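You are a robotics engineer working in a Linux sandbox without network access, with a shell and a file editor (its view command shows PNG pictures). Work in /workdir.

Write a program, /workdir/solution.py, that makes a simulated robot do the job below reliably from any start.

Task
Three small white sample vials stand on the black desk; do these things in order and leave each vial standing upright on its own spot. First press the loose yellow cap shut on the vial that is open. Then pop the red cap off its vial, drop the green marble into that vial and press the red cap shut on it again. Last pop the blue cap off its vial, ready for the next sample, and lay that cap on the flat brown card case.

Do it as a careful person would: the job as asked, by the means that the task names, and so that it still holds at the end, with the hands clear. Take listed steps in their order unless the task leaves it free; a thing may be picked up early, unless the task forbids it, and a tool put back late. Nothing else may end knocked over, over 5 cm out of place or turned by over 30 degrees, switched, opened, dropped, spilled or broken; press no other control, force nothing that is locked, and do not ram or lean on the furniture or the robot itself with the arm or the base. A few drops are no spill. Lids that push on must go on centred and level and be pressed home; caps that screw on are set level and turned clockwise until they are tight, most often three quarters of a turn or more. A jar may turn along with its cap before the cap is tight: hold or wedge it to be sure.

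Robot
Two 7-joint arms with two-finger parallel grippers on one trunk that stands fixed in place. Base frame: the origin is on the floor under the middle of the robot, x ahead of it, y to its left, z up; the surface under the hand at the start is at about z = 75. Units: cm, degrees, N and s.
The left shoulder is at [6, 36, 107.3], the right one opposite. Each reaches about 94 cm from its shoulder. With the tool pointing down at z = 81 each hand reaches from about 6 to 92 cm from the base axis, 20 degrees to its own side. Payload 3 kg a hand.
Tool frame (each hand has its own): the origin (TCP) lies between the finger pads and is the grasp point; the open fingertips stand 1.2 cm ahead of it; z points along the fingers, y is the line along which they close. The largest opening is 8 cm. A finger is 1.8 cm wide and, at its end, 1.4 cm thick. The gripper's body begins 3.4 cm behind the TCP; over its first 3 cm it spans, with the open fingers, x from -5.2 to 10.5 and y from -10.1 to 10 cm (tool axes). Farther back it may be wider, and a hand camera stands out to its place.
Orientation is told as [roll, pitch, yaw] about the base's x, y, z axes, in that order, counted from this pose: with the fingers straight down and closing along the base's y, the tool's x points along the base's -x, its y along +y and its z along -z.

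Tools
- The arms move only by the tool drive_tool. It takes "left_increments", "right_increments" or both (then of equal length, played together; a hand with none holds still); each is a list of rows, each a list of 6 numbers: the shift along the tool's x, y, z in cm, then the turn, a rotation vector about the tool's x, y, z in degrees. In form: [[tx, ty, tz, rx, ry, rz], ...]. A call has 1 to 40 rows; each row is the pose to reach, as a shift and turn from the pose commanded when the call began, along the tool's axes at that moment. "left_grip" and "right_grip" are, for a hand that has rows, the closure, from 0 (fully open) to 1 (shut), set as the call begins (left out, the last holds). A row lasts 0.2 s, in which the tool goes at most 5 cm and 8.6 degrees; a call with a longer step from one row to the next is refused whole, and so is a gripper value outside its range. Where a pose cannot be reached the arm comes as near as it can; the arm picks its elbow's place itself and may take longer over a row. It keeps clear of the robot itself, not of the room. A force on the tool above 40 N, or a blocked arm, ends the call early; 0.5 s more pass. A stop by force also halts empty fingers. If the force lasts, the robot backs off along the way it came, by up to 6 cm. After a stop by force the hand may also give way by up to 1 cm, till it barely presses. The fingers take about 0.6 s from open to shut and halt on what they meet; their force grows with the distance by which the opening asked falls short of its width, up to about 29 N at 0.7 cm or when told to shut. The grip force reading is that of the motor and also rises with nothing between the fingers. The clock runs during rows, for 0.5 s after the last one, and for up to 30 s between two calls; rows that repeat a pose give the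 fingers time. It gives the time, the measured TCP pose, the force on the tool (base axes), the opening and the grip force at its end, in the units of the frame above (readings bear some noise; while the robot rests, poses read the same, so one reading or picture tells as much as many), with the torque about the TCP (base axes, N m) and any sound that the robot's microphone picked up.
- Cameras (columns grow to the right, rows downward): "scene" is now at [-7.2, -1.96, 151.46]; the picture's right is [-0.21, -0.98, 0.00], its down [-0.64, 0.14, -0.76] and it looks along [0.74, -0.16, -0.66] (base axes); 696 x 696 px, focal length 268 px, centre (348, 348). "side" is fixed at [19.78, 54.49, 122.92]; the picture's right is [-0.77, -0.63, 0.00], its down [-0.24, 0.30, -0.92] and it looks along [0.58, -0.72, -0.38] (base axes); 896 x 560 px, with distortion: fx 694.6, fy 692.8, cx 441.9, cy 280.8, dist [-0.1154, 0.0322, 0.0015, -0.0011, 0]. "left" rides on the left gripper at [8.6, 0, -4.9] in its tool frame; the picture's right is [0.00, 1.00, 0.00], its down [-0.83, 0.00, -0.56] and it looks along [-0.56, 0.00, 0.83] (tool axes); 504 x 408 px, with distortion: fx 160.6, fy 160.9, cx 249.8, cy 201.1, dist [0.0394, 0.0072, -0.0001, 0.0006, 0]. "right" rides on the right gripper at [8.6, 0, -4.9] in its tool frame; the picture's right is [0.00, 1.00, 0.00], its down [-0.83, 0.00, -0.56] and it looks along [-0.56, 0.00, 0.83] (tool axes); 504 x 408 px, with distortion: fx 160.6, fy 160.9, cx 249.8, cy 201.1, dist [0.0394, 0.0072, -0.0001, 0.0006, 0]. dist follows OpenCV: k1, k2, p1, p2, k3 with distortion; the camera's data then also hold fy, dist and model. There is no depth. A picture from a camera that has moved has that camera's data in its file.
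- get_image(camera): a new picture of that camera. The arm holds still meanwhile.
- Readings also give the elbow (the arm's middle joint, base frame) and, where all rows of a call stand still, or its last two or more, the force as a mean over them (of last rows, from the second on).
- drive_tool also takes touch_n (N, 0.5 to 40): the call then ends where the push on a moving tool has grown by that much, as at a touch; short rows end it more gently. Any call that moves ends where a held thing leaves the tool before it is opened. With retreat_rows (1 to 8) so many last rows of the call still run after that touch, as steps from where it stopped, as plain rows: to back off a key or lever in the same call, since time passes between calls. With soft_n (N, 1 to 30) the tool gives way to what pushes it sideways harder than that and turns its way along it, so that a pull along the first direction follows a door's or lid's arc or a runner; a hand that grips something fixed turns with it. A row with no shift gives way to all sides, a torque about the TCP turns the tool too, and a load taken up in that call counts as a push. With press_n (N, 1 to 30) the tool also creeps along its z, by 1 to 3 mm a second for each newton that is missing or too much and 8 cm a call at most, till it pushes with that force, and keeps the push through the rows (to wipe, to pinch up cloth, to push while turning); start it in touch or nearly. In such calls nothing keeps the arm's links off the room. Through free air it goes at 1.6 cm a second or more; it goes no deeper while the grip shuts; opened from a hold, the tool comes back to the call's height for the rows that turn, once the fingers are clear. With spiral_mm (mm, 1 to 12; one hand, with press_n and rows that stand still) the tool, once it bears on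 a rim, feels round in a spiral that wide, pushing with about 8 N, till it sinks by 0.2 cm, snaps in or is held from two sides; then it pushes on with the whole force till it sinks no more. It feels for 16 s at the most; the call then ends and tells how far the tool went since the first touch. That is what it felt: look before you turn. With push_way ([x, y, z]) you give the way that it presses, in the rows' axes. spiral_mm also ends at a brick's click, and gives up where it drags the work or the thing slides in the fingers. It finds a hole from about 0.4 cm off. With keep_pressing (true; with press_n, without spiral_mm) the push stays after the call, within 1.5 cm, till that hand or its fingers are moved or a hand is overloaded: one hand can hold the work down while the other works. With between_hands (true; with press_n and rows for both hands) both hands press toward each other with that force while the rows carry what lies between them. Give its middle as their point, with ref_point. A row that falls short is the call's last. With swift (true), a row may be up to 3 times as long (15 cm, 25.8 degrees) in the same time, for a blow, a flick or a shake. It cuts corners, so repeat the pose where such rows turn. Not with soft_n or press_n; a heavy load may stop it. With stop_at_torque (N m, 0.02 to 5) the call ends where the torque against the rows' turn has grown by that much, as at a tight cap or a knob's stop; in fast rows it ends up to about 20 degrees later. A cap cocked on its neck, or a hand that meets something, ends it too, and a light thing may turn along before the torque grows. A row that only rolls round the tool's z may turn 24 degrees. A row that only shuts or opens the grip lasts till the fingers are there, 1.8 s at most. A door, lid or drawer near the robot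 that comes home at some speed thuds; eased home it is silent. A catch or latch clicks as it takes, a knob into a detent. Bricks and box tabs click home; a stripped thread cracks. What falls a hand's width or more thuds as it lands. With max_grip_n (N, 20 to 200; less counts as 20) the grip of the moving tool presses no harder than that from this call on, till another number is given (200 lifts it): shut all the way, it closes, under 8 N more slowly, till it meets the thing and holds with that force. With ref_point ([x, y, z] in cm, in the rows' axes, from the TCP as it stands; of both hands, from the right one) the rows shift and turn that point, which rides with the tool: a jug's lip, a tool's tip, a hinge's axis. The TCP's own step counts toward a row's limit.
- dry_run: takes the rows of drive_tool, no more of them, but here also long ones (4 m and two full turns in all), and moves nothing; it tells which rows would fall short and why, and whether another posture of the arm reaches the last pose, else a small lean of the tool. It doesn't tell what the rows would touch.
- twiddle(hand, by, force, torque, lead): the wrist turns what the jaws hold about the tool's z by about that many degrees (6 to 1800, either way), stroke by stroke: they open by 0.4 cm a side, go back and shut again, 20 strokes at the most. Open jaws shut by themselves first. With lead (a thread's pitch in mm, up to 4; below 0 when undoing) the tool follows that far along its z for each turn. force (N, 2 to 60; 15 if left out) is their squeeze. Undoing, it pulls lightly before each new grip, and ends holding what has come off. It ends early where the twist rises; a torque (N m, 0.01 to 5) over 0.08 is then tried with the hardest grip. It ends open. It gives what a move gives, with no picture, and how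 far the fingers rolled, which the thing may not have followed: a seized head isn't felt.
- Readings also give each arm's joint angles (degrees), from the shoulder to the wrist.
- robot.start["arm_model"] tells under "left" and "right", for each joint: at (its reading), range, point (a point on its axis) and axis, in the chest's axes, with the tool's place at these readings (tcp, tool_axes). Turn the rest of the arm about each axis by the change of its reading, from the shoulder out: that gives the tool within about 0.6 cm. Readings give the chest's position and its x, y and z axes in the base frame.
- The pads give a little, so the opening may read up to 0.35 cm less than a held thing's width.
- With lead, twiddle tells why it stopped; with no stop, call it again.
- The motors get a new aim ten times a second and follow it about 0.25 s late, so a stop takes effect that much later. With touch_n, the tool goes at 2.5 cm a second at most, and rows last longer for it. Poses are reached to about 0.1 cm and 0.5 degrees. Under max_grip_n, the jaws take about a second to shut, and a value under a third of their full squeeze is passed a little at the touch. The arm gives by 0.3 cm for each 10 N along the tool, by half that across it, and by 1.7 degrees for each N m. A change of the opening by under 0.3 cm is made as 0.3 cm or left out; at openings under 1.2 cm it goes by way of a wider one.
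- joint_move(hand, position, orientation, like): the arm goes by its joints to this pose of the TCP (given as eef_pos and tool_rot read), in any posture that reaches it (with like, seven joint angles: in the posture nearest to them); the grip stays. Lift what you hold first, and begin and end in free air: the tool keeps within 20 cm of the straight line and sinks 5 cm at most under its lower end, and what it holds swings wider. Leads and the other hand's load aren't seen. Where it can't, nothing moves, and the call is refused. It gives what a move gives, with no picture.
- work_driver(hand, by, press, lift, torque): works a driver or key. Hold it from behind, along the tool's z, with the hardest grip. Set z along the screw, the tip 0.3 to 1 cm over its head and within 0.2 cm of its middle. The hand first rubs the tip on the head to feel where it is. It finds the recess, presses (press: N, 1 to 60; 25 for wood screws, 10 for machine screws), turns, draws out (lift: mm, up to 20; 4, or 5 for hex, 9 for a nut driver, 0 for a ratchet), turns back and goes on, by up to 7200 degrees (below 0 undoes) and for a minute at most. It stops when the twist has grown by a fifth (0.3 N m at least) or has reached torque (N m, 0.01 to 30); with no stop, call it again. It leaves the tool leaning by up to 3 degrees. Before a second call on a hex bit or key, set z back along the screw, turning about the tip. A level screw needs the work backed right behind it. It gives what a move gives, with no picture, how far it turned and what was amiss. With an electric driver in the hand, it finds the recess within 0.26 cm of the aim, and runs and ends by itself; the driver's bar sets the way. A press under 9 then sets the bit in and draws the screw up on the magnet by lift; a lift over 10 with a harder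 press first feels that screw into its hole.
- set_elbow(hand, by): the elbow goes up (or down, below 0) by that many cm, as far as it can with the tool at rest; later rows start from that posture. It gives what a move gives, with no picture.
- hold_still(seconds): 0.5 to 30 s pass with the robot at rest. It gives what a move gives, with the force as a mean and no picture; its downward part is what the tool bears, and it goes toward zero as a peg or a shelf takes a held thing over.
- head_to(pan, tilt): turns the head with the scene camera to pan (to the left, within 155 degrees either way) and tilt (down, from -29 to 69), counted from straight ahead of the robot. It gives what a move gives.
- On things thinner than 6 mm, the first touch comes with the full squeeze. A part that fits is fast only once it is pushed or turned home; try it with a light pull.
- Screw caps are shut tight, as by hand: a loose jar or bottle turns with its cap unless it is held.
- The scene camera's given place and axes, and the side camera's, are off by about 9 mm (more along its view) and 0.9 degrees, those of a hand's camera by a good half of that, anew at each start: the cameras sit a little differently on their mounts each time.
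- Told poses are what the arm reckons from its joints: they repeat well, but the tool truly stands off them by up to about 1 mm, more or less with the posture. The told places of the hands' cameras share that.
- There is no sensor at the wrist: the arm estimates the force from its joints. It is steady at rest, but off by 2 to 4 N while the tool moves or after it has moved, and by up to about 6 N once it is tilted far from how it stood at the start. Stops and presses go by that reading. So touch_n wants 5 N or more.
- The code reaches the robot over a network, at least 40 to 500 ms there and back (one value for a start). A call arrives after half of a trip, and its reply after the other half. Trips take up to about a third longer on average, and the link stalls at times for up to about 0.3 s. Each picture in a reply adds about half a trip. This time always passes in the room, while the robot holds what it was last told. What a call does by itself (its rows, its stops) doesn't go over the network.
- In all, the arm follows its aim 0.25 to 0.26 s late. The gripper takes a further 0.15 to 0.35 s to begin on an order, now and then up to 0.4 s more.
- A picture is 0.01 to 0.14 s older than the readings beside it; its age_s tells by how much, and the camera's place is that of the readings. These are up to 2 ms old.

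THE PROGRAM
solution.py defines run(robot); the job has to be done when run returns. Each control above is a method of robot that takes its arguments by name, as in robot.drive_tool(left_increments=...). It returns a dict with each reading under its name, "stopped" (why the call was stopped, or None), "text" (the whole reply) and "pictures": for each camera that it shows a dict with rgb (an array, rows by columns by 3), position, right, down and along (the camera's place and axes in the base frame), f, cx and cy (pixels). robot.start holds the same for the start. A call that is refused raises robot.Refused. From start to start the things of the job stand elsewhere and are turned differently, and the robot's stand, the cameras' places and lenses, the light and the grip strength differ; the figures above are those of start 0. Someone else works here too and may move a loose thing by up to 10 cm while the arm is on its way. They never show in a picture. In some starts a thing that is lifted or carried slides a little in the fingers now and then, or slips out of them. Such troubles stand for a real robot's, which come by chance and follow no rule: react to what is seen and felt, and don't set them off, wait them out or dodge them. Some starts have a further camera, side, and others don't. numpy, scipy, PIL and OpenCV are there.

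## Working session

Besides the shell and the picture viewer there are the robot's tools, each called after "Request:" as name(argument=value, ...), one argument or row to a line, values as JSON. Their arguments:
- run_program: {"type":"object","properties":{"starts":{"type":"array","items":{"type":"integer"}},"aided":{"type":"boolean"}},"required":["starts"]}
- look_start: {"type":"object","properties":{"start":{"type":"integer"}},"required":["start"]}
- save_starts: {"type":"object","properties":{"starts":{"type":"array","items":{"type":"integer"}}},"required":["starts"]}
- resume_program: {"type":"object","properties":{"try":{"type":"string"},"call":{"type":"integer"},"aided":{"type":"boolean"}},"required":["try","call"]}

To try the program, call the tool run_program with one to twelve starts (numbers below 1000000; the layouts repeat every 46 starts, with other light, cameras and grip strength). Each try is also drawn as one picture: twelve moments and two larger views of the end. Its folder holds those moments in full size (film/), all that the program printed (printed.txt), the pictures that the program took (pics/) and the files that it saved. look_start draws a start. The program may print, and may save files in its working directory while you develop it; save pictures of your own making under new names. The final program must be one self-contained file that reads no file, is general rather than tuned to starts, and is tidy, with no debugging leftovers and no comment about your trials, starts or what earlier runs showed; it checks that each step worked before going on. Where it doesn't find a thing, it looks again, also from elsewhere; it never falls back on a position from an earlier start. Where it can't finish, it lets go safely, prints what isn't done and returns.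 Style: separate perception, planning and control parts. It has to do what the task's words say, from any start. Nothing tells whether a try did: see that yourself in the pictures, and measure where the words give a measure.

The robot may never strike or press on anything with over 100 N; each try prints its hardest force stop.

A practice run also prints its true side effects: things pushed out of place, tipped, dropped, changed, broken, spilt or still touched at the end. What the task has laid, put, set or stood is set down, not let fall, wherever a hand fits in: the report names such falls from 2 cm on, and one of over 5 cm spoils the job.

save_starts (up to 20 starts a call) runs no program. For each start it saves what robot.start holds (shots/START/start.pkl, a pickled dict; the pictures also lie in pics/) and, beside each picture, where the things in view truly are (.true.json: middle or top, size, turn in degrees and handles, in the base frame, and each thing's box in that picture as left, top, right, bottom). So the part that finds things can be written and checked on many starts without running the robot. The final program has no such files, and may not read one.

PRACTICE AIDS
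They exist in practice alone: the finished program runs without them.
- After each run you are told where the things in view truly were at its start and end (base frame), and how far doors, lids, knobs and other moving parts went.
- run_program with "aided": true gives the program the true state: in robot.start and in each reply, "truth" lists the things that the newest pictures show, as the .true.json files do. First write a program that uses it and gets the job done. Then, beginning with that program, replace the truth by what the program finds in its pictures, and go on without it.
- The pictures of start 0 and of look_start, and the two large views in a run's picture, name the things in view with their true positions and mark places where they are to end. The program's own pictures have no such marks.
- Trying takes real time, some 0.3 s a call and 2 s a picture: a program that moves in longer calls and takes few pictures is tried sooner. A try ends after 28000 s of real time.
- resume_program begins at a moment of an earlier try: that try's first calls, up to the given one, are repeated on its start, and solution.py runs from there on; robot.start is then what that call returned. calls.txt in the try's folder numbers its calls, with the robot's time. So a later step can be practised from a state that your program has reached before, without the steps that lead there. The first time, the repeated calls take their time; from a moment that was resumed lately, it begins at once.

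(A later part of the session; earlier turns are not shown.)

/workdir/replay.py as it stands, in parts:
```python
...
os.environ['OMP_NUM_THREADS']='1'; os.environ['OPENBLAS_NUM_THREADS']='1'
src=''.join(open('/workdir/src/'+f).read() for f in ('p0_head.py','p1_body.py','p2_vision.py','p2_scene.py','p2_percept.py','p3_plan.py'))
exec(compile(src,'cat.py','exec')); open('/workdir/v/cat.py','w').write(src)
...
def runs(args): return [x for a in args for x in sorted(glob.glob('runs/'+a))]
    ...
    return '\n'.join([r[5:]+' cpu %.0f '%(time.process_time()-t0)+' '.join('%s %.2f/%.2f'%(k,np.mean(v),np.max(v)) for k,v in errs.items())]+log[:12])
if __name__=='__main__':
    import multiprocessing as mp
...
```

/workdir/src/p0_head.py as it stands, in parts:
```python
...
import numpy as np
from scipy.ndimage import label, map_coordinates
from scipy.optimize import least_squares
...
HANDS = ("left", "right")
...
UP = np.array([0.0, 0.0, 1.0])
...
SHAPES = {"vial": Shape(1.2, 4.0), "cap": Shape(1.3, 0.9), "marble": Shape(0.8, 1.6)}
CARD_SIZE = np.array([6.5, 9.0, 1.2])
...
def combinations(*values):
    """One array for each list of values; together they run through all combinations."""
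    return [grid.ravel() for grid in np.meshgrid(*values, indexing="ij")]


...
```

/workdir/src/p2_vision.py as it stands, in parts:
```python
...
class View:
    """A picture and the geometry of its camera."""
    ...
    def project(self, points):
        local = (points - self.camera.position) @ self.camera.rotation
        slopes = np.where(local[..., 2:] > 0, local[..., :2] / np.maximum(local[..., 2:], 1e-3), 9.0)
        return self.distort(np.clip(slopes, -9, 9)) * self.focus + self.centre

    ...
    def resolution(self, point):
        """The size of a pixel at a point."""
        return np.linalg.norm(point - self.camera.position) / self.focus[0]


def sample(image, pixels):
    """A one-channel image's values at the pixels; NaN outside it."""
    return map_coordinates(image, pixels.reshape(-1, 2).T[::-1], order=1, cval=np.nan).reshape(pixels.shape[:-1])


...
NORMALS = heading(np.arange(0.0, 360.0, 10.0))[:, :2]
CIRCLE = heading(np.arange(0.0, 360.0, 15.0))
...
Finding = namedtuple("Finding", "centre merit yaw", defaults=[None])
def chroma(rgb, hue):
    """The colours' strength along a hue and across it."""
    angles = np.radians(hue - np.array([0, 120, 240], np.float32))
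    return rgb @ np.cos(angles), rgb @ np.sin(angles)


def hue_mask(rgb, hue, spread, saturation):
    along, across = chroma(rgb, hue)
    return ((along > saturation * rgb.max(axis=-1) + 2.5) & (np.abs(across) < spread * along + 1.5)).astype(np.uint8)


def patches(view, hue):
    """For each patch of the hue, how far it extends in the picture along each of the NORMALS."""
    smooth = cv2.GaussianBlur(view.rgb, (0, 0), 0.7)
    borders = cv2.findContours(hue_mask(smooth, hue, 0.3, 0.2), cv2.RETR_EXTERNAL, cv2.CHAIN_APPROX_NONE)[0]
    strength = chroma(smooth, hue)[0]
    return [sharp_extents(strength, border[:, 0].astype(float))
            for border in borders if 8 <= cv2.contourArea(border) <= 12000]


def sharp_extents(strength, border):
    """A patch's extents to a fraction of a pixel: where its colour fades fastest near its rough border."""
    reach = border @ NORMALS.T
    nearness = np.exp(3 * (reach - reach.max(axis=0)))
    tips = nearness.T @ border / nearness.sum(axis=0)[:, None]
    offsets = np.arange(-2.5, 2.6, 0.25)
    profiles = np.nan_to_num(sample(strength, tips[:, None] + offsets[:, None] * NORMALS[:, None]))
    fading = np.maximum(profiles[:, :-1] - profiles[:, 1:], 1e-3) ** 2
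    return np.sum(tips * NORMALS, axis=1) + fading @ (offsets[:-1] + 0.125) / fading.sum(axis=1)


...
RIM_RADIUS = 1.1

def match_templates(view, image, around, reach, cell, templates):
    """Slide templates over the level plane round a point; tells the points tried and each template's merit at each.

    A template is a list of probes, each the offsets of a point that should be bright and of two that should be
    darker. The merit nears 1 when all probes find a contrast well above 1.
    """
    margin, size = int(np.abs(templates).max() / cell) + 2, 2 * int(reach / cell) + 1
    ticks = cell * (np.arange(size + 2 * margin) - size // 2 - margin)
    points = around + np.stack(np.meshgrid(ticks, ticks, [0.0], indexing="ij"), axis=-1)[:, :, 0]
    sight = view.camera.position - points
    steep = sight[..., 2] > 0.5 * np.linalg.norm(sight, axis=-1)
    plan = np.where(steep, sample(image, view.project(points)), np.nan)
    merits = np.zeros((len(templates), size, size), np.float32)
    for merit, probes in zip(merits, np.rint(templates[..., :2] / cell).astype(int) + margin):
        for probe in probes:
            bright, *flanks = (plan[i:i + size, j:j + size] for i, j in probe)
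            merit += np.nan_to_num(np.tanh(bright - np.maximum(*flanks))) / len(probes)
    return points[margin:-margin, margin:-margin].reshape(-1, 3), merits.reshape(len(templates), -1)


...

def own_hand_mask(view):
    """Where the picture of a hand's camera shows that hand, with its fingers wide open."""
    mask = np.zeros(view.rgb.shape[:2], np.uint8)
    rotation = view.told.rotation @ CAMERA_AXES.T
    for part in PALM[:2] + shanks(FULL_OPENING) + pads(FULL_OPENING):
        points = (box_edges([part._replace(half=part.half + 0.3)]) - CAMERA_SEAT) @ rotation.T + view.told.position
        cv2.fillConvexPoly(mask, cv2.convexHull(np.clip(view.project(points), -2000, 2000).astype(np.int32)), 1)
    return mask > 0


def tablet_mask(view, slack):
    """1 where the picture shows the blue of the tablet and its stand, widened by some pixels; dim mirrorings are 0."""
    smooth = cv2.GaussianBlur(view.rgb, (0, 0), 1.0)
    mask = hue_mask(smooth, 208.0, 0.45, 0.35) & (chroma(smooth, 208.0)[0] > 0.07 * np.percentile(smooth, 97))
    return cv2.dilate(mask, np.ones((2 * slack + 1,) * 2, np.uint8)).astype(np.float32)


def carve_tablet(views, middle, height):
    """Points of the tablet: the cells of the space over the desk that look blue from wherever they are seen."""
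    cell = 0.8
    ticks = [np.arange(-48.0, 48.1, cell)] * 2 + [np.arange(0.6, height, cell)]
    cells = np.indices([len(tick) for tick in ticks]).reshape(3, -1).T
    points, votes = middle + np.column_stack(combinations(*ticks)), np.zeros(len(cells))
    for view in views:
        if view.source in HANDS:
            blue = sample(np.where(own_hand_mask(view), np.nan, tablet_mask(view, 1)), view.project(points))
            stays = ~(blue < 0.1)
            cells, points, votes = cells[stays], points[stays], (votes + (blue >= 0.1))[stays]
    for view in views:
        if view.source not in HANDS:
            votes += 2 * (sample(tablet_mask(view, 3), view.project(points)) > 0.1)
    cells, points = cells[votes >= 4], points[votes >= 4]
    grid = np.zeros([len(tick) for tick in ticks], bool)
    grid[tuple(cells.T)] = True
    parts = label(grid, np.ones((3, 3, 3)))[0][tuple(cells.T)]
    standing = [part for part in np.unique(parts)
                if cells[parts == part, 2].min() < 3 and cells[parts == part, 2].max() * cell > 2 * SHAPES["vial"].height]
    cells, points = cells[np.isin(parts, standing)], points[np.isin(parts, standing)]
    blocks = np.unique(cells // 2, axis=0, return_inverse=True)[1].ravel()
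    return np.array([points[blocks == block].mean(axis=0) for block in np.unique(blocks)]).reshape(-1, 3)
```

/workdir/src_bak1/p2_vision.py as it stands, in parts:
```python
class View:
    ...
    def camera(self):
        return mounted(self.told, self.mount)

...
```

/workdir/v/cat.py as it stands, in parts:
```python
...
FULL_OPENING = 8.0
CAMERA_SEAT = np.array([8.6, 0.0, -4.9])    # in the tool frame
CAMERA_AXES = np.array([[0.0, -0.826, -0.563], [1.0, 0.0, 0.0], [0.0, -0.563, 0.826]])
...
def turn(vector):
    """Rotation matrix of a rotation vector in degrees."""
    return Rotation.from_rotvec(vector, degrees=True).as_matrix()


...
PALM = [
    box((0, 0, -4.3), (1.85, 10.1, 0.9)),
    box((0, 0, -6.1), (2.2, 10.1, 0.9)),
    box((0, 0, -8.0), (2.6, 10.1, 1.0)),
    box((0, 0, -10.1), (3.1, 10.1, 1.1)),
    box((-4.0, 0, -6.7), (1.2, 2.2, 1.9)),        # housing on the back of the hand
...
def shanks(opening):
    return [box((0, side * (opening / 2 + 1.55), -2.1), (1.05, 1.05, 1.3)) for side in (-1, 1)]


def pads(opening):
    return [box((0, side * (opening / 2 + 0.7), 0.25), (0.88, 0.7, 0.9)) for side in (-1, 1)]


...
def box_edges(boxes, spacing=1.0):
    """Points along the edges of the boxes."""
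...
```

```bash
cd /workdir && rm -rf src_bak2 && cp -r src src_bak2 && python - <<'E'
def edit(f,*pairs):
    s=open('src/'+f).read()
    for a,b in pairs:
        assert s.count(a)==1,(f,a,s.count(a)); s=s.replace(a,b)
    open('src/'+f,'w').write(s)
def span(f,a,b):
    s=open('src/'+f).read(); i=s.index(a); j=s.index(b,i) if b else len(s); return s[i:j]

# ---------- vision
f='p2_vision.py'
edit(f,(span(f,'def patches(','def sharp_extents'),'''def patches(view, hue):
    """For each patch of the hue, how far it extends in the picture along each of the NORMALS.

    A thing tints what is round it and has shaded sides, so patches are cut out at several strengths of colour.
    """
    smooth = cv2.GaussianBlur(view.rgb, (0, 0), 0.7)
    mask, strength, found = hue_mask(smooth, hue, 0.3, 0.2), chroma(smooth, hue)[0], []
    for least in (0, 7, 14, 28):
        for border in cv2.findContours(mask & (strength > least), cv2.RETR_EXTERNAL, cv2.CHAIN_APPROX_NONE)[0]:
            if 8 <= cv2.contourArea(border) <= 12000:
                extents = sharp_extents(strength, border[:, 0].astype(float))
                if all(np.abs(extents - known).max() > 0.7 for known in found):
                    found.append(extents)
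    return found


'''),
(span(f,'def match_templates(',None),'''def own_hand_mask(view):
    """Where the picture of a hand's camera shows that hand, with its fingers wide open."""
    mask = np.zeros(view.rgb.shape[:2], np.uint8)
    rotation = view.told.rotation @ CAMERA_AXES.T
    for part in PALM[:2] + shanks(FULL_OPENING) + pads(FULL_OPENING):
        points = (box_edges([part._replace(half=part.half + 0.3)]) - CAMERA_SEAT) @ rotation.T + view.told.position
        cv2.fillConvexPoly(mask, cv2.convexHull(np.clip(view.project(points), -2000, 2000).astype(np.int32)), 1)
    return mask > 0


def top_view(images, points):
    """The median of what the images, each with its view, show at the points; NaN where none sees them steeply."""
    layers = []
    for view, image in images:
        sight = view.camera.position - points
        steep = sight[..., 2] > 0.5 * np.linalg.norm(sight, axis=-1)
        layers.append(np.where(steep, sample(image, view.project(points)), np.nan))
    return np.ma.median(np.ma.masked_invalid(layers), axis=0).filled(np.nan)


def match_templates(images, contrast, around, reach, cell, templates):
    """Slide templates over the level plane round a point; tells the points tried and each template's merit at each.

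    A template is a list of probes, each the offsets of a point that should be bright and of two that should be
    darker. The merit nears 1 when all probes find differences well above the contrast.
    """
    margin, size = int(np.abs(templates).max() / cell) + 2, 2 * int(reach / cell) + 1
    ticks = cell * (np.arange(size + 2 * margin) - size // 2 - margin)
    points = around + np.stack(np.meshgrid(ticks, ticks, [0.0], indexing="ij"), axis=-1)[:, :, 0]
    plan = top_view(images, points) / contrast
    merits = np.zeros((len(templates), size, size), np.float32)
    for merit, probes in zip(merits, np.rint(templates[..., :2] / cell).astype(int) + margin):
        for probe in probes:
            bright, *flanks = (plan[i:i + size, j:j + size] for i, j in probe)
            merit += np.nan_to_num(np.tanh(bright - np.maximum(*flanks))) / len(probes)
    return points[margin:-margin, margin:-margin].reshape(-1, 3), merits.reshape(len(templates), -1)


def rim_template(flank):
    return (CIRCLE[:, None] * (RIM_RADIUS + np.array([[0.0], [-flank], [flank]])))[None]


def find_rim(view, around, reach):
    """The best finding of an open vial, by the bright ring of its mouth, round a point at the height of that."""
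    images = [(view, np.log(cv2.GaussianBlur(view.rgb.mean(axis=2), (0, 0), 0.5) + 8))]
    flank = np.clip(2.2 * view.resolution(around), 0.25, 0.5)
    points, merits = match_templates(images, 0.08, around, reach, 0.12, rim_template(flank))
    finer, sharpness = match_templates(images, 3.0, points[merits.argmax()], 0.4, 0.02, rim_template(0.7 * flank))
    return Finding(finer[sharpness.argmax()] - UP * SHAPES["vial"].height / 2, merits.max())


def card_templates(yaws):
    sides = [(sign * np.eye(3)[axis], np.eye(3)[1 - axis]) for axis in (0, 1) for sign in (-1, 1)]
    probes = np.array([[(normal + step * along) * CARD_SIZE / 2 + normal * flank for flank in (-0.55, 0.65, 1.1)]
                       for normal, along in sides for step in np.linspace(-0.8, 0.8, 7)])
    return np.array([probes @ turn([0, 0, yaw]).T for yaw in yaws])


def warmth(view):
    smooth = cv2.GaussianBlur(view.rgb, (0, 0), 1.2)
    return np.clip((smooth[..., 0] - smooth[..., 2]) / (smooth.mean(axis=2) + 8), -0.3, 0.7)


def find_card(views, around, reach):
    """The best finding of the card case, a rectangle of a warmer colour than the desk, round a point at its height."""
    images = [(view, np.where(own_hand_mask(view), np.nan, warmth(view))) for view in views]
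    yaws = np.arange(0.0, 180.0, 10.0)
    points, merits = match_templates(images, 0.04, around, reach, 0.3, card_templates(yaws))
    template, index = np.unravel_index(merits.argmax(), merits.shape)
    yaws = yaws[template] + np.arange(-12.0, 12.1, 2.0)
    points, sharpness = match_templates(images, 0.15, points[index], 0.9, 0.1, card_templates(yaws))
    weights = softmax(sharpness / 0.01)
    return Finding(weights.sum(axis=0) @ points, merits.max(), weights.sum(axis=1) @ yaws)


def card_merit(view, centre, yaw):
    """How well one picture bears out that the card case lies as given."""
    return match_templates([(view, warmth(view))], 0.04, centre, 0.4, 0.15, card_templates([yaw]))[1].max()


# ---- tall things, by their colour from many sides ----

def tablet_mask(view, slack):
    """1 where the picture shows the blue of the tablet and its stand, widened by some pixels; dim mirrorings are 0."""
    smooth = cv2.GaussianBlur(view.rgb, (0, 0), 1.0)
    mask = hue_mask(smooth, 208.0, 0.45, 0.35) & (chroma(smooth, 208.0)[0] > 0.07 * np.percentile(smooth, 97))
    return cv2.dilate(mask, np.ones((2 * slack + 1,) * 2, np.uint8)).astype(np.float32)


def carve_tablet(views, middle, height):
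    """Points on the hull of the tablet: of the space over the desk that looks blue from wherever it is seen.

    A picture counts against a place only where it is bright enough to tell, or else half.
    """
    cell = 0.8
    ticks = [np.arange(-48.0, 48.1, cell)] * 2 + [np.arange(0.6, height, cell)]
    cells = np.indices([len(tick) for tick in ticks]).reshape(3, -1).T
    points, ayes, noes = middle + np.column_stack(combinations(*ticks)), np.zeros(len(cells)), np.zeros(len(cells))
    for view in views:
        if view.source in HANDS:
            pixels = view.project(points)
            blue = sample(np.where(own_hand_mask(view), np.nan, tablet_mask(view, 1)), pixels)
            dark = sample(view.rgb.max(axis=2), pixels) < DARK * np.percentile(view.rgb, 97)
            ayes, noes = ayes + (blue >= 0.1), noes + (blue < 0.1) * np.where(dark, 0.5, 1.0)
            cells, points, ayes, noes = (values[noes < 1] for values in (cells, points, ayes, noes))
    for view in views:
        if view.source not in HANDS:
            ayes += 2 * (sample(tablet_mask(view, 3), view.project(points)) > 0.1)
    solid = ayes >= 4 + 6 * noes
    grid = np.zeros([len(tick) for tick in ticks], bool)
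    grid[tuple(cells[solid].T)] = True
    parts = label(binary_dilation(grid, iterations=2))[0][tuple(cells[solid].T)]
    bodies = [points[solid][parts == part] for part in np.unique(parts)]
    return np.vstack([np.zeros((0, 3))] + [hull_points(body, 1.5) for body in bodies
                                           if len(body) > 100 and np.ptp(body[:, 2]) > 2 * SHAPES["vial"].height])


def hull_points(points, spacing):
    """Evenly spread points on the convex hull of the given ones, its corners first."""
    hull = ConvexHull(points, qhull_options="QJ")
    shares = np.array([(a, b, 1 - a - b) for a, b in itertools.product(np.linspace(0, 1, 21), repeat=2) if a + b <= 1])
    spread = np.vstack([points[hull.vertices], (shares @ points[hull.simplices]).reshape(-1, 3)])
    return spread[np.unique(spread // spacing, axis=0, return_index=True)[1]]
DARK=0.12
'''))
edit('p0_head.py',('import label, map_coordinates','import binary_dilation, label, map_coordinates'))
E
cat > e10.py <<'E'
from replay import *
def one(r):
    ov,mounts,mid,tab=pickle.load(open(r+'/ov.pkl','rb')); t=time.time()
    V=carve_tablet([View(s,p,mounts[s]) for s,p in ov],mid,22)
    o=tab-[50.1,-26.8,85.1]; w=np.array([.515,.857,0]); n=np.array([.857,-.515,0]); a=np.radians(22); up=UP*np.cos(a)+n*np.sin(a); c=np.array([50.1,-26.8,85.3])+o-.5*n
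    T=np.array([c+a*w+b*up for a in np.linspace(-13.4,13.4,14) for b in np.linspace(-10.3,10.3,10)])
    ims=[]
    for A,B,W in ((w,n,190),(w,-UP,190),(n,-UP,120)):
        im=np.zeros((130,W,3),np.uint8)
        for P in V: cv2.circle(im,(int(W/2+5*(P-tab)@A),int(68+5*(P-tab)@B)),2,(255,255,255),-1)
        for P in T: cv2.circle(im,(int(W/2+5*(P-tab)@A),int(68+5*(P-tab)@B)),1,(0,0,255),-1)
        im[-1]=im[:,-1]=90; ims.append(im)
    cv2.putText(ims[0],r[9:],(2,10),0,.4,(0,255,255),1)
    dirs=np.array([w,UP,(w+UP)/1.414,(w+n+UP)/1.732,(w+n)/1.414,(w-n)/1.414,n,-w]); ex=((V-tab)@dirs.T).max(0)-((T-tab)@dirs.T).max(0)
    print(r,len(V),'excess',ex.round(1),'%.1f'%(time.time()-t),flush=True); return np.hstack(ims)
if __name__=='__main__':
    import multiprocessing as mp
    rows=mp.Pool(2).map(one,runs(sys.argv[1:]))
    while len(rows)%3: rows.append(rows[0]*0)
    cv2.imwrite('v/a.png',np.vstack([np.hstack(rows[i:i+3]) for i in range(0,len(rows),3)]))
E
python e10.py '013*' '014*'
```

```text
runs/013_start6 933 excess [ 0.2  1.6 -0.6 -0.7 -0.  -0.1  2.9  2.2] 0.6
runs/013_start8 930 excess [ 0.1  1.6 -0.4 -0.3 -0.1 -0.3  3.8  1.1] 0.6
runs/013_start7 907 excess [ 0.3  1.6 -0.3 -0.6  0.4  0.3  3.1  0.4] 0.5
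runs/013_start9 916 excess [ 0.3  1.6  0.1 -0.4 -0.3 -0.1  3.9  1.1] 0.5
runs/014_start10 863 excess [ 0.4  1.6 -0.5 -0.7 -0.1 -0.3  3.   1.7] 0.5
runs/014_start12 916 excess [ 0.4  1.6 -0.1 -0.8  0.1 -0.4  1.8  0.6] 0.5
runs/014_start11 904 excess [ 0.2  1.6  0.2 -0.6  0.1 -0.1  2.9  1.9] 0.5
runs/014_start13 977 excess [ 0.1  1.6 -0.4 -0.7 -0.  -0.4  3.9  5.7] 0.5
runs/014_start14 913 excess [ 0.2  1.6 -0.8 -1.  -0.3  0.1  2.9  1.7] 0.5
runs/014_start16 922 excess [ 0.1  1.6  0.1 -0.6  0.1  0.3  4.  -0.9] 0.6
runs/014_start15 946 excess [ 0.2  1.6 -0.1 -0.6 -0.2 -0.1  3.2  2.2] 0.5
runs/014_start17 973 excess [ 0.2  1.6 -0.1 -0.5 -0.   0.3  3.9  2.2] 0.5
runs/014_start18 845 excess [ 0.1  1.6 -0.2 -0.8 -0.2 -0.1  2.1  0.3] 0.5
runs/014_start20 827 excess [ 0.3  1.6 -0.2 -0.4  0.1  0.   3.1  0.5] 0.5
runs/014_start19 842 excess [ 0.5  1.6 -0.4 -0.8 -0.2 -0.2  3.  -0.2] 0.5
runs/014_start21 970 excess [ 0.4  1.6 -0.2 -0.4 -0.1  0.2  3.9  2.2] 0.5
```

View /workdir/v/a.png

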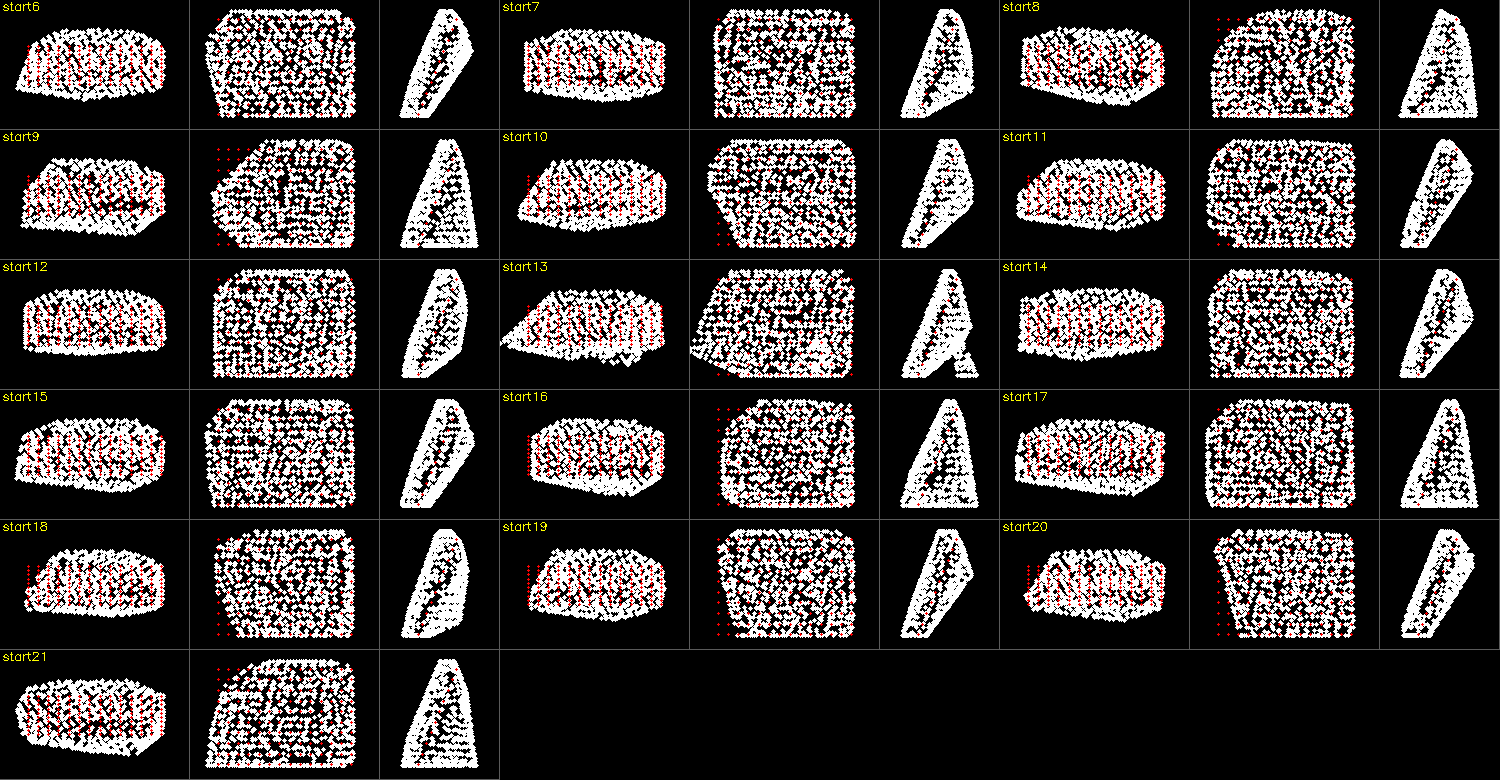

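```bash
cd /workdir && wc -l src/* && cat build.sh && cat src/p0_head.py src/p1_body.py
```

```text
   42 src/p0_head.py
  210 src/p1_body.py
  160 src/p2_percept.py
   69 src/p2_scene.py
   47 src/p2_stub.py
  280 src/p2_vision.py
  372 src/p3_plan.py
  127 src/p4_control.py
  322 src/p5_task.py
   68 src/trace.py
 1697 total
#!/bin/bash
# build.sh [stub|dev|final] [out]
cd /workdir/src; out=../${2:-solution.py}
case $1 in
 stub) cat p0_head.py p1_body.py p2_scene.py p2_stub.py p3_plan.py p4_control.py p5_task.py trace.py > $out;;
 dev) cat p0_head.py p1_body.py p2_vision.py p2_scene.py p2_percept.py p3_plan.py p4_control.py p5_task.py trace.py > $out;;
 final) cat p0_head.py p1_body.py p2_vision.py p2_scene.py p2_percept.py p3_plan.py p4_control.py p5_task.py > $out;;
esac
"""Sample vials: shut the yellow cap, put the marble under the red one, lay the blue one on the card case.

The file has five parts: the robot's body (kinematics and shape), perception, planning, control
and the job itself. Units are cm, degrees and N; places are in the base frame unless said otherwise.
"""
import itertools
from collections import namedtuple

import cv2
import numpy as np
from scipy.ndimage import binary_dilation, label, map_coordinates
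from scipy.optimize import least_squares
from scipy.spatial import ConvexHull
from scipy.spatial.distance import cdist
from scipy.spatial.transform import Rotation
from scipy.special import softmax

HANDS = ("left", "right")
COLOURS = ("yellow", "red", "blue")
UP = np.array([0.0, 0.0, 1.0])
LEVEL = np.array([1.0, 1.0, 0.0])

Shape = namedtuple("Shape", "radius height")
SHAPES = {"vial": Shape(1.2, 4.0), "cap": Shape(1.3, 0.9), "marble": Shape(0.8, 1.6)}
CARD_SIZE = np.array([6.5, 9.0, 1.2])
DESK_HEIGHT = 75.0
WORKING_REACH = 65.0    # how far ahead of the robot the search for the things begins


class Setback(Exception):
    """A step did not go as planned; it may work when tried afresh."""


def combinations(*values):
    """One array for each list of values; together they run through all combinations."""
    return [grid.ravel() for grid in np.meshgrid(*values, indexing="ij")]


def shape_of(name):
    return SHAPES[name.split()[-1]]


# ======================================================================================
# The robot's body
# ======================================================================================

Pose = namedtuple("Pose", "position rotation")
Box = namedtuple("Box", "centre half axes")

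TOOL_DOWN = np.diag([-1.0, 1.0, -1.0])
FULL_OPENING = 8.0
CAMERA_SEAT = np.array([8.6, 0.0, -4.9])    # in the tool frame
CAMERA_AXES = np.array([[0.0, -0.826, -0.563], [1.0, 0.0, 0.0], [0.0, -0.563, 0.826]])
SIGHT_LINE = np.array([-0.42, 0.0, 0.91])   # a direction in the tool frame that the camera sees well
CORNERS = np.array(list(itertools.product((-1, 1), repeat=3)))


def other(hand):
    return HANDS[1 - HANDS.index(hand)]


def turn(vector):
    """Rotation matrix of a rotation vector in degrees."""
    return Rotation.from_rotvec(vector, degrees=True).as_matrix()


def heading(azimuth):
    """Level unit vector(s) at an azimuth."""
    angle = np.radians(azimuth)
    return np.stack([np.cos(angle), np.sin(angle), np.zeros_like(angle)], axis=-1)


def attitude(facing, lean):
    """Tool rotation(s) with the camera toward an azimuth. A positive lean brings the camera on top."""
    ahead, angle = heading(facing), np.radians(lean)[..., None]
    x, z = ahead * np.cos(angle) + UP * np.sin(angle), ahead * np.sin(angle) - UP * np.cos(angle)
    return np.stack([x, np.cross(z, x), z], axis=-1)


def ahead_of(rotation):
    """The level direction that the hand faces."""
    return np.cross(UP, rotation[..., 1])


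def azimuth_of(vector):
    return np.degrees(np.arctan2(vector[..., 1], vector[..., 0]))


def lean_of(rotation):
    return np.degrees(np.arcsin(rotation[..., 2, 0]))


def shifted(pose, shift):
    return Pose(pose.position + shift, pose.rotation)


def between(start, end, step, twist):
    """Poses on the straight way from start (left out) to end, at most step cm and twist degrees apart."""
    shift = end.position - start.position
    spin = Rotation.from_matrix(start.rotation.T @ end.rotation).as_rotvec(degrees=True)
    count = int(np.ceil(max(np.linalg.norm(shift) / step, np.linalg.norm(spin) / twist, 1)))
    return [Pose(start.position + part * shift, start.rotation @ turn(part * spin))
            for part in np.arange(1, count + 1) / count]


def box(centre, half, pitch=0.0):
    return Box(np.array(centre, float), np.array(half, float), turn([0, pitch, 0]))


PALM = [
    box((0, 0, -4.3), (1.85, 10.1, 0.9)),
    box((0, 0, -6.1), (2.2, 10.1, 0.9)),
    box((0, 0, -8.0), (2.6, 10.1, 1.0)),
    box((0, 0, -10.1), (3.1, 10.1, 1.1)),
    box((-4.0, 0, -6.7), (1.2, 2.2, 1.9)),        # housing on the back of the hand
    box((9.5, 0, -7.2), (1.3, 1.4, 1.35), -34),   # camera
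    box((5.4, 0, -8.7), (3.3, 0.6, 0.6), -22),    # camera stalk
    box((0, 0, -14.0), (4.4, 4.4, 3.0)),          # last link of the arm
    box((0, 0, -13.2), (3.0, 9.5, 2.2)),
]


def shanks(opening):
    return [box((0, side * (opening / 2 + 1.55), -2.1), (1.05, 1.05, 1.3)) for side in (-1, 1)]


def pads(opening):
    return [box((0, side * (opening / 2 + 0.7), 0.25), (0.88, 0.7, 0.9)) for side in (-1, 1)]


def hand_boxes(opening):
    """The shape of a hand in its tool frame."""
    return PALM + shanks(opening) + pads(opening)


def tip_drop(lean):
    """How far the fingertips' lowest point lies under the TCP when the hand leans."""
    angle = np.radians(np.abs(lean))
    return 1.2 * np.cos(angle) + 0.9 * np.sin(angle) - 0.08 * np.sin(2 * angle)


def box_corners(boxes):
    return np.vstack([(CORNERS * part.half) @ part.axes.T + part.centre for part in boxes])


def box_edges(boxes, spacing=1.0):
    """Points along the edges of the boxes."""
    points = []
    for part in boxes:
        ticks = [np.linspace(-half, half, int(2 * half / spacing) + 2) for half in part.half]
        grid = np.stack(np.meshgrid(*ticks), axis=-1).reshape(-1, 3)
        on_edge = np.isclose(np.abs(grid), part.half).sum(axis=1) >= 2
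        points.append(grid[on_edge] @ part.axes.T + part.centre)
    return np.vstack(points)


def box_distance(boxes, points):
    """Signed distance of each point from the nearest box."""
    nearest = np.inf
    for part in boxes:
        outside = np.abs((points - part.centre) @ part.axes) - part.half
        distance = np.linalg.norm(np.maximum(outside, 0), axis=-1) + np.minimum(outside.max(axis=-1), 0)
        nearest = np.minimum(nearest, distance)
    return nearest


class Arm:
    """Kinematics of one arm. All methods take a batch of postures or poses."""

    LINK_RADII = np.array([5.2, 5.3, 3.5, 4.5, 6.2, 6.2, 6.5, 4.8, 4.6, 4.8])
    REACHING = np.array([0.0, 30.0, 0.0, 90.0, 0.0, 60.0, 0.0])
    LEVER = 20.0

    def __init__(self, start, hand):
        model, chest = start["arm_model"][hand], np.array(start["chest position"])
        self.zero = np.array(model["at"])
        self.low, self.high = np.array(model["range"]).T
        self.points = np.array(model["point"]) + chest
        self.axes = np.array(model["axis"])
        self.axes /= np.linalg.norm(self.axes, axis=1, keepdims=True)
        self.tool = Pose(np.array(model["tcp"]) + chest,
                         Rotation.from_matrix(np.array(model["tool_axes"]).T).as_matrix())
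        self.shoulder = self.points[0]
        self.span = np.linalg.norm(np.diff(self.points[[0, 3, 4]], axis=0), axis=1).sum()
        self.inward = -np.sign(self.shoulder[1])

    def forward(self, joints):
        """The tool's poses, and a point and the direction of every joint axis."""
        rotation = np.tile(np.eye(3), (len(joints), 1, 1))
        offset = np.zeros((len(joints), 3))
        points, axes = [], []
        for point, axis, angle in zip(self.points, self.axes, np.radians(joints - self.zero).T):
            points.append(rotation @ point + offset)
            axes.append(rotation @ axis)
            skew = np.cross(np.eye(3), axis)
            rotation = rotation @ (np.eye(3) + np.multiply.outer(np.sin(angle), skew)
                                   + np.multiply.outer(1 - np.cos(angle), skew @ skew))
            offset = points[-1] - rotation @ point
        tool = Pose(rotation @ self.tool.position + offset, rotation @ self.tool.rotation)
        return tool, np.stack(points, axis=1), np.stack(axes, axis=1)

    def pose(self, joints):
        """The tool's pose for a single posture."""
        tool = self.forward(joints[None])[0]
        return Pose(tool.position[0], tool.rotation[0])

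    def refine(self, poses, joints, steps, free_roll=False):
        """Inverse kinematics from the given postures, with the elbow kept up: joints and what they miss by."""
        low, high = self.low + 3, self.high - 3
        if free_roll:
            low[6], high[6] = -np.inf, np.inf
        for step in range(steps + 1):
            tool, points, axes = self.forward(joints)
            twist = Rotation.from_matrix(poses.rotation @ tool.rotation.transpose(0, 2, 1)).as_rotvec()
            error = np.hstack([poses.position - tool.position, self.LEVER * twist])
            miss = np.linalg.norm(error, axis=1)
            if step == steps:
                return joints, miss
            effect = np.concatenate([np.cross(axes, tool.position[:, None] - points), self.LEVER * axes], axis=2)
            drift = np.zeros_like(joints)
            if step < steps / 2:
                drift[:, 2] = -0.3 * np.radians(joints[:, 2])
            system = effect.transpose(0, 2, 1) @ effect + (0.1 + 2 * miss)[:, None, None] * np.eye(6)
            wanted = error - np.einsum("nji,nj->ni", effect, drift)
            change = np.degrees(drift + (effect @ np.linalg.solve(system, wanted[..., None]))[..., 0])
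            change *= 20 / np.maximum(20, np.abs(change).max(axis=1, keepdims=True))
            joints = np.clip(joints + change, low, high)

    def solve(self, poses):
        """Natural postures for the poses, and what they miss by."""
        joints = np.tile(self.REACHING, (len(poses.position), 1))
        joints = self.refine(poses, joints, 24, free_roll=True)[0]
        middle = (self.low[6] + self.high[6]) / 2
        joints[:, 6] = (joints[:, 6] - middle + 180) % 360 - 180 + middle
        return self.refine(poses, joints, 24)

    def links(self, joints):
        """Centres of the balls (LINK_RADII) that cover the forearm and the wrist."""
        tool, points, axes = self.forward(joints)
        elbow, wrist, fingers = points[:, 3], points[:, 4], tool.rotation[:, :, 2]
        forearm = axes[:, 4] * np.sign(np.sum(axes[:, 4] * (wrist - elbow), axis=1, keepdims=True))
        side = axes[:, 5] * self.inward
        knuckle = tool.position + fingers * np.sum((wrist - tool.position) * fingers, axis=1, keepdims=True)
        return np.stack([wrist, wrist + 8 * side, wrist - 9 * forearm + 9 * side, wrist - 16 * forearm + 5 * side,
                         wrist - 22 * forearm, wrist - 30 * forearm, elbow,
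                         knuckle, knuckle - 4 * fingers, (wrist + knuckle) / 2], axis=1)

    def slack(self, joints):
        """What is left of the arm's stretch (cm) and of its joints' ranges (degrees)."""
        wrist = self.forward(joints)[1][:, 4]
        return (self.span - np.linalg.norm(wrist - self.shoulder, axis=1),
                np.minimum(joints - self.low, self.high - joints).min(axis=1))
```

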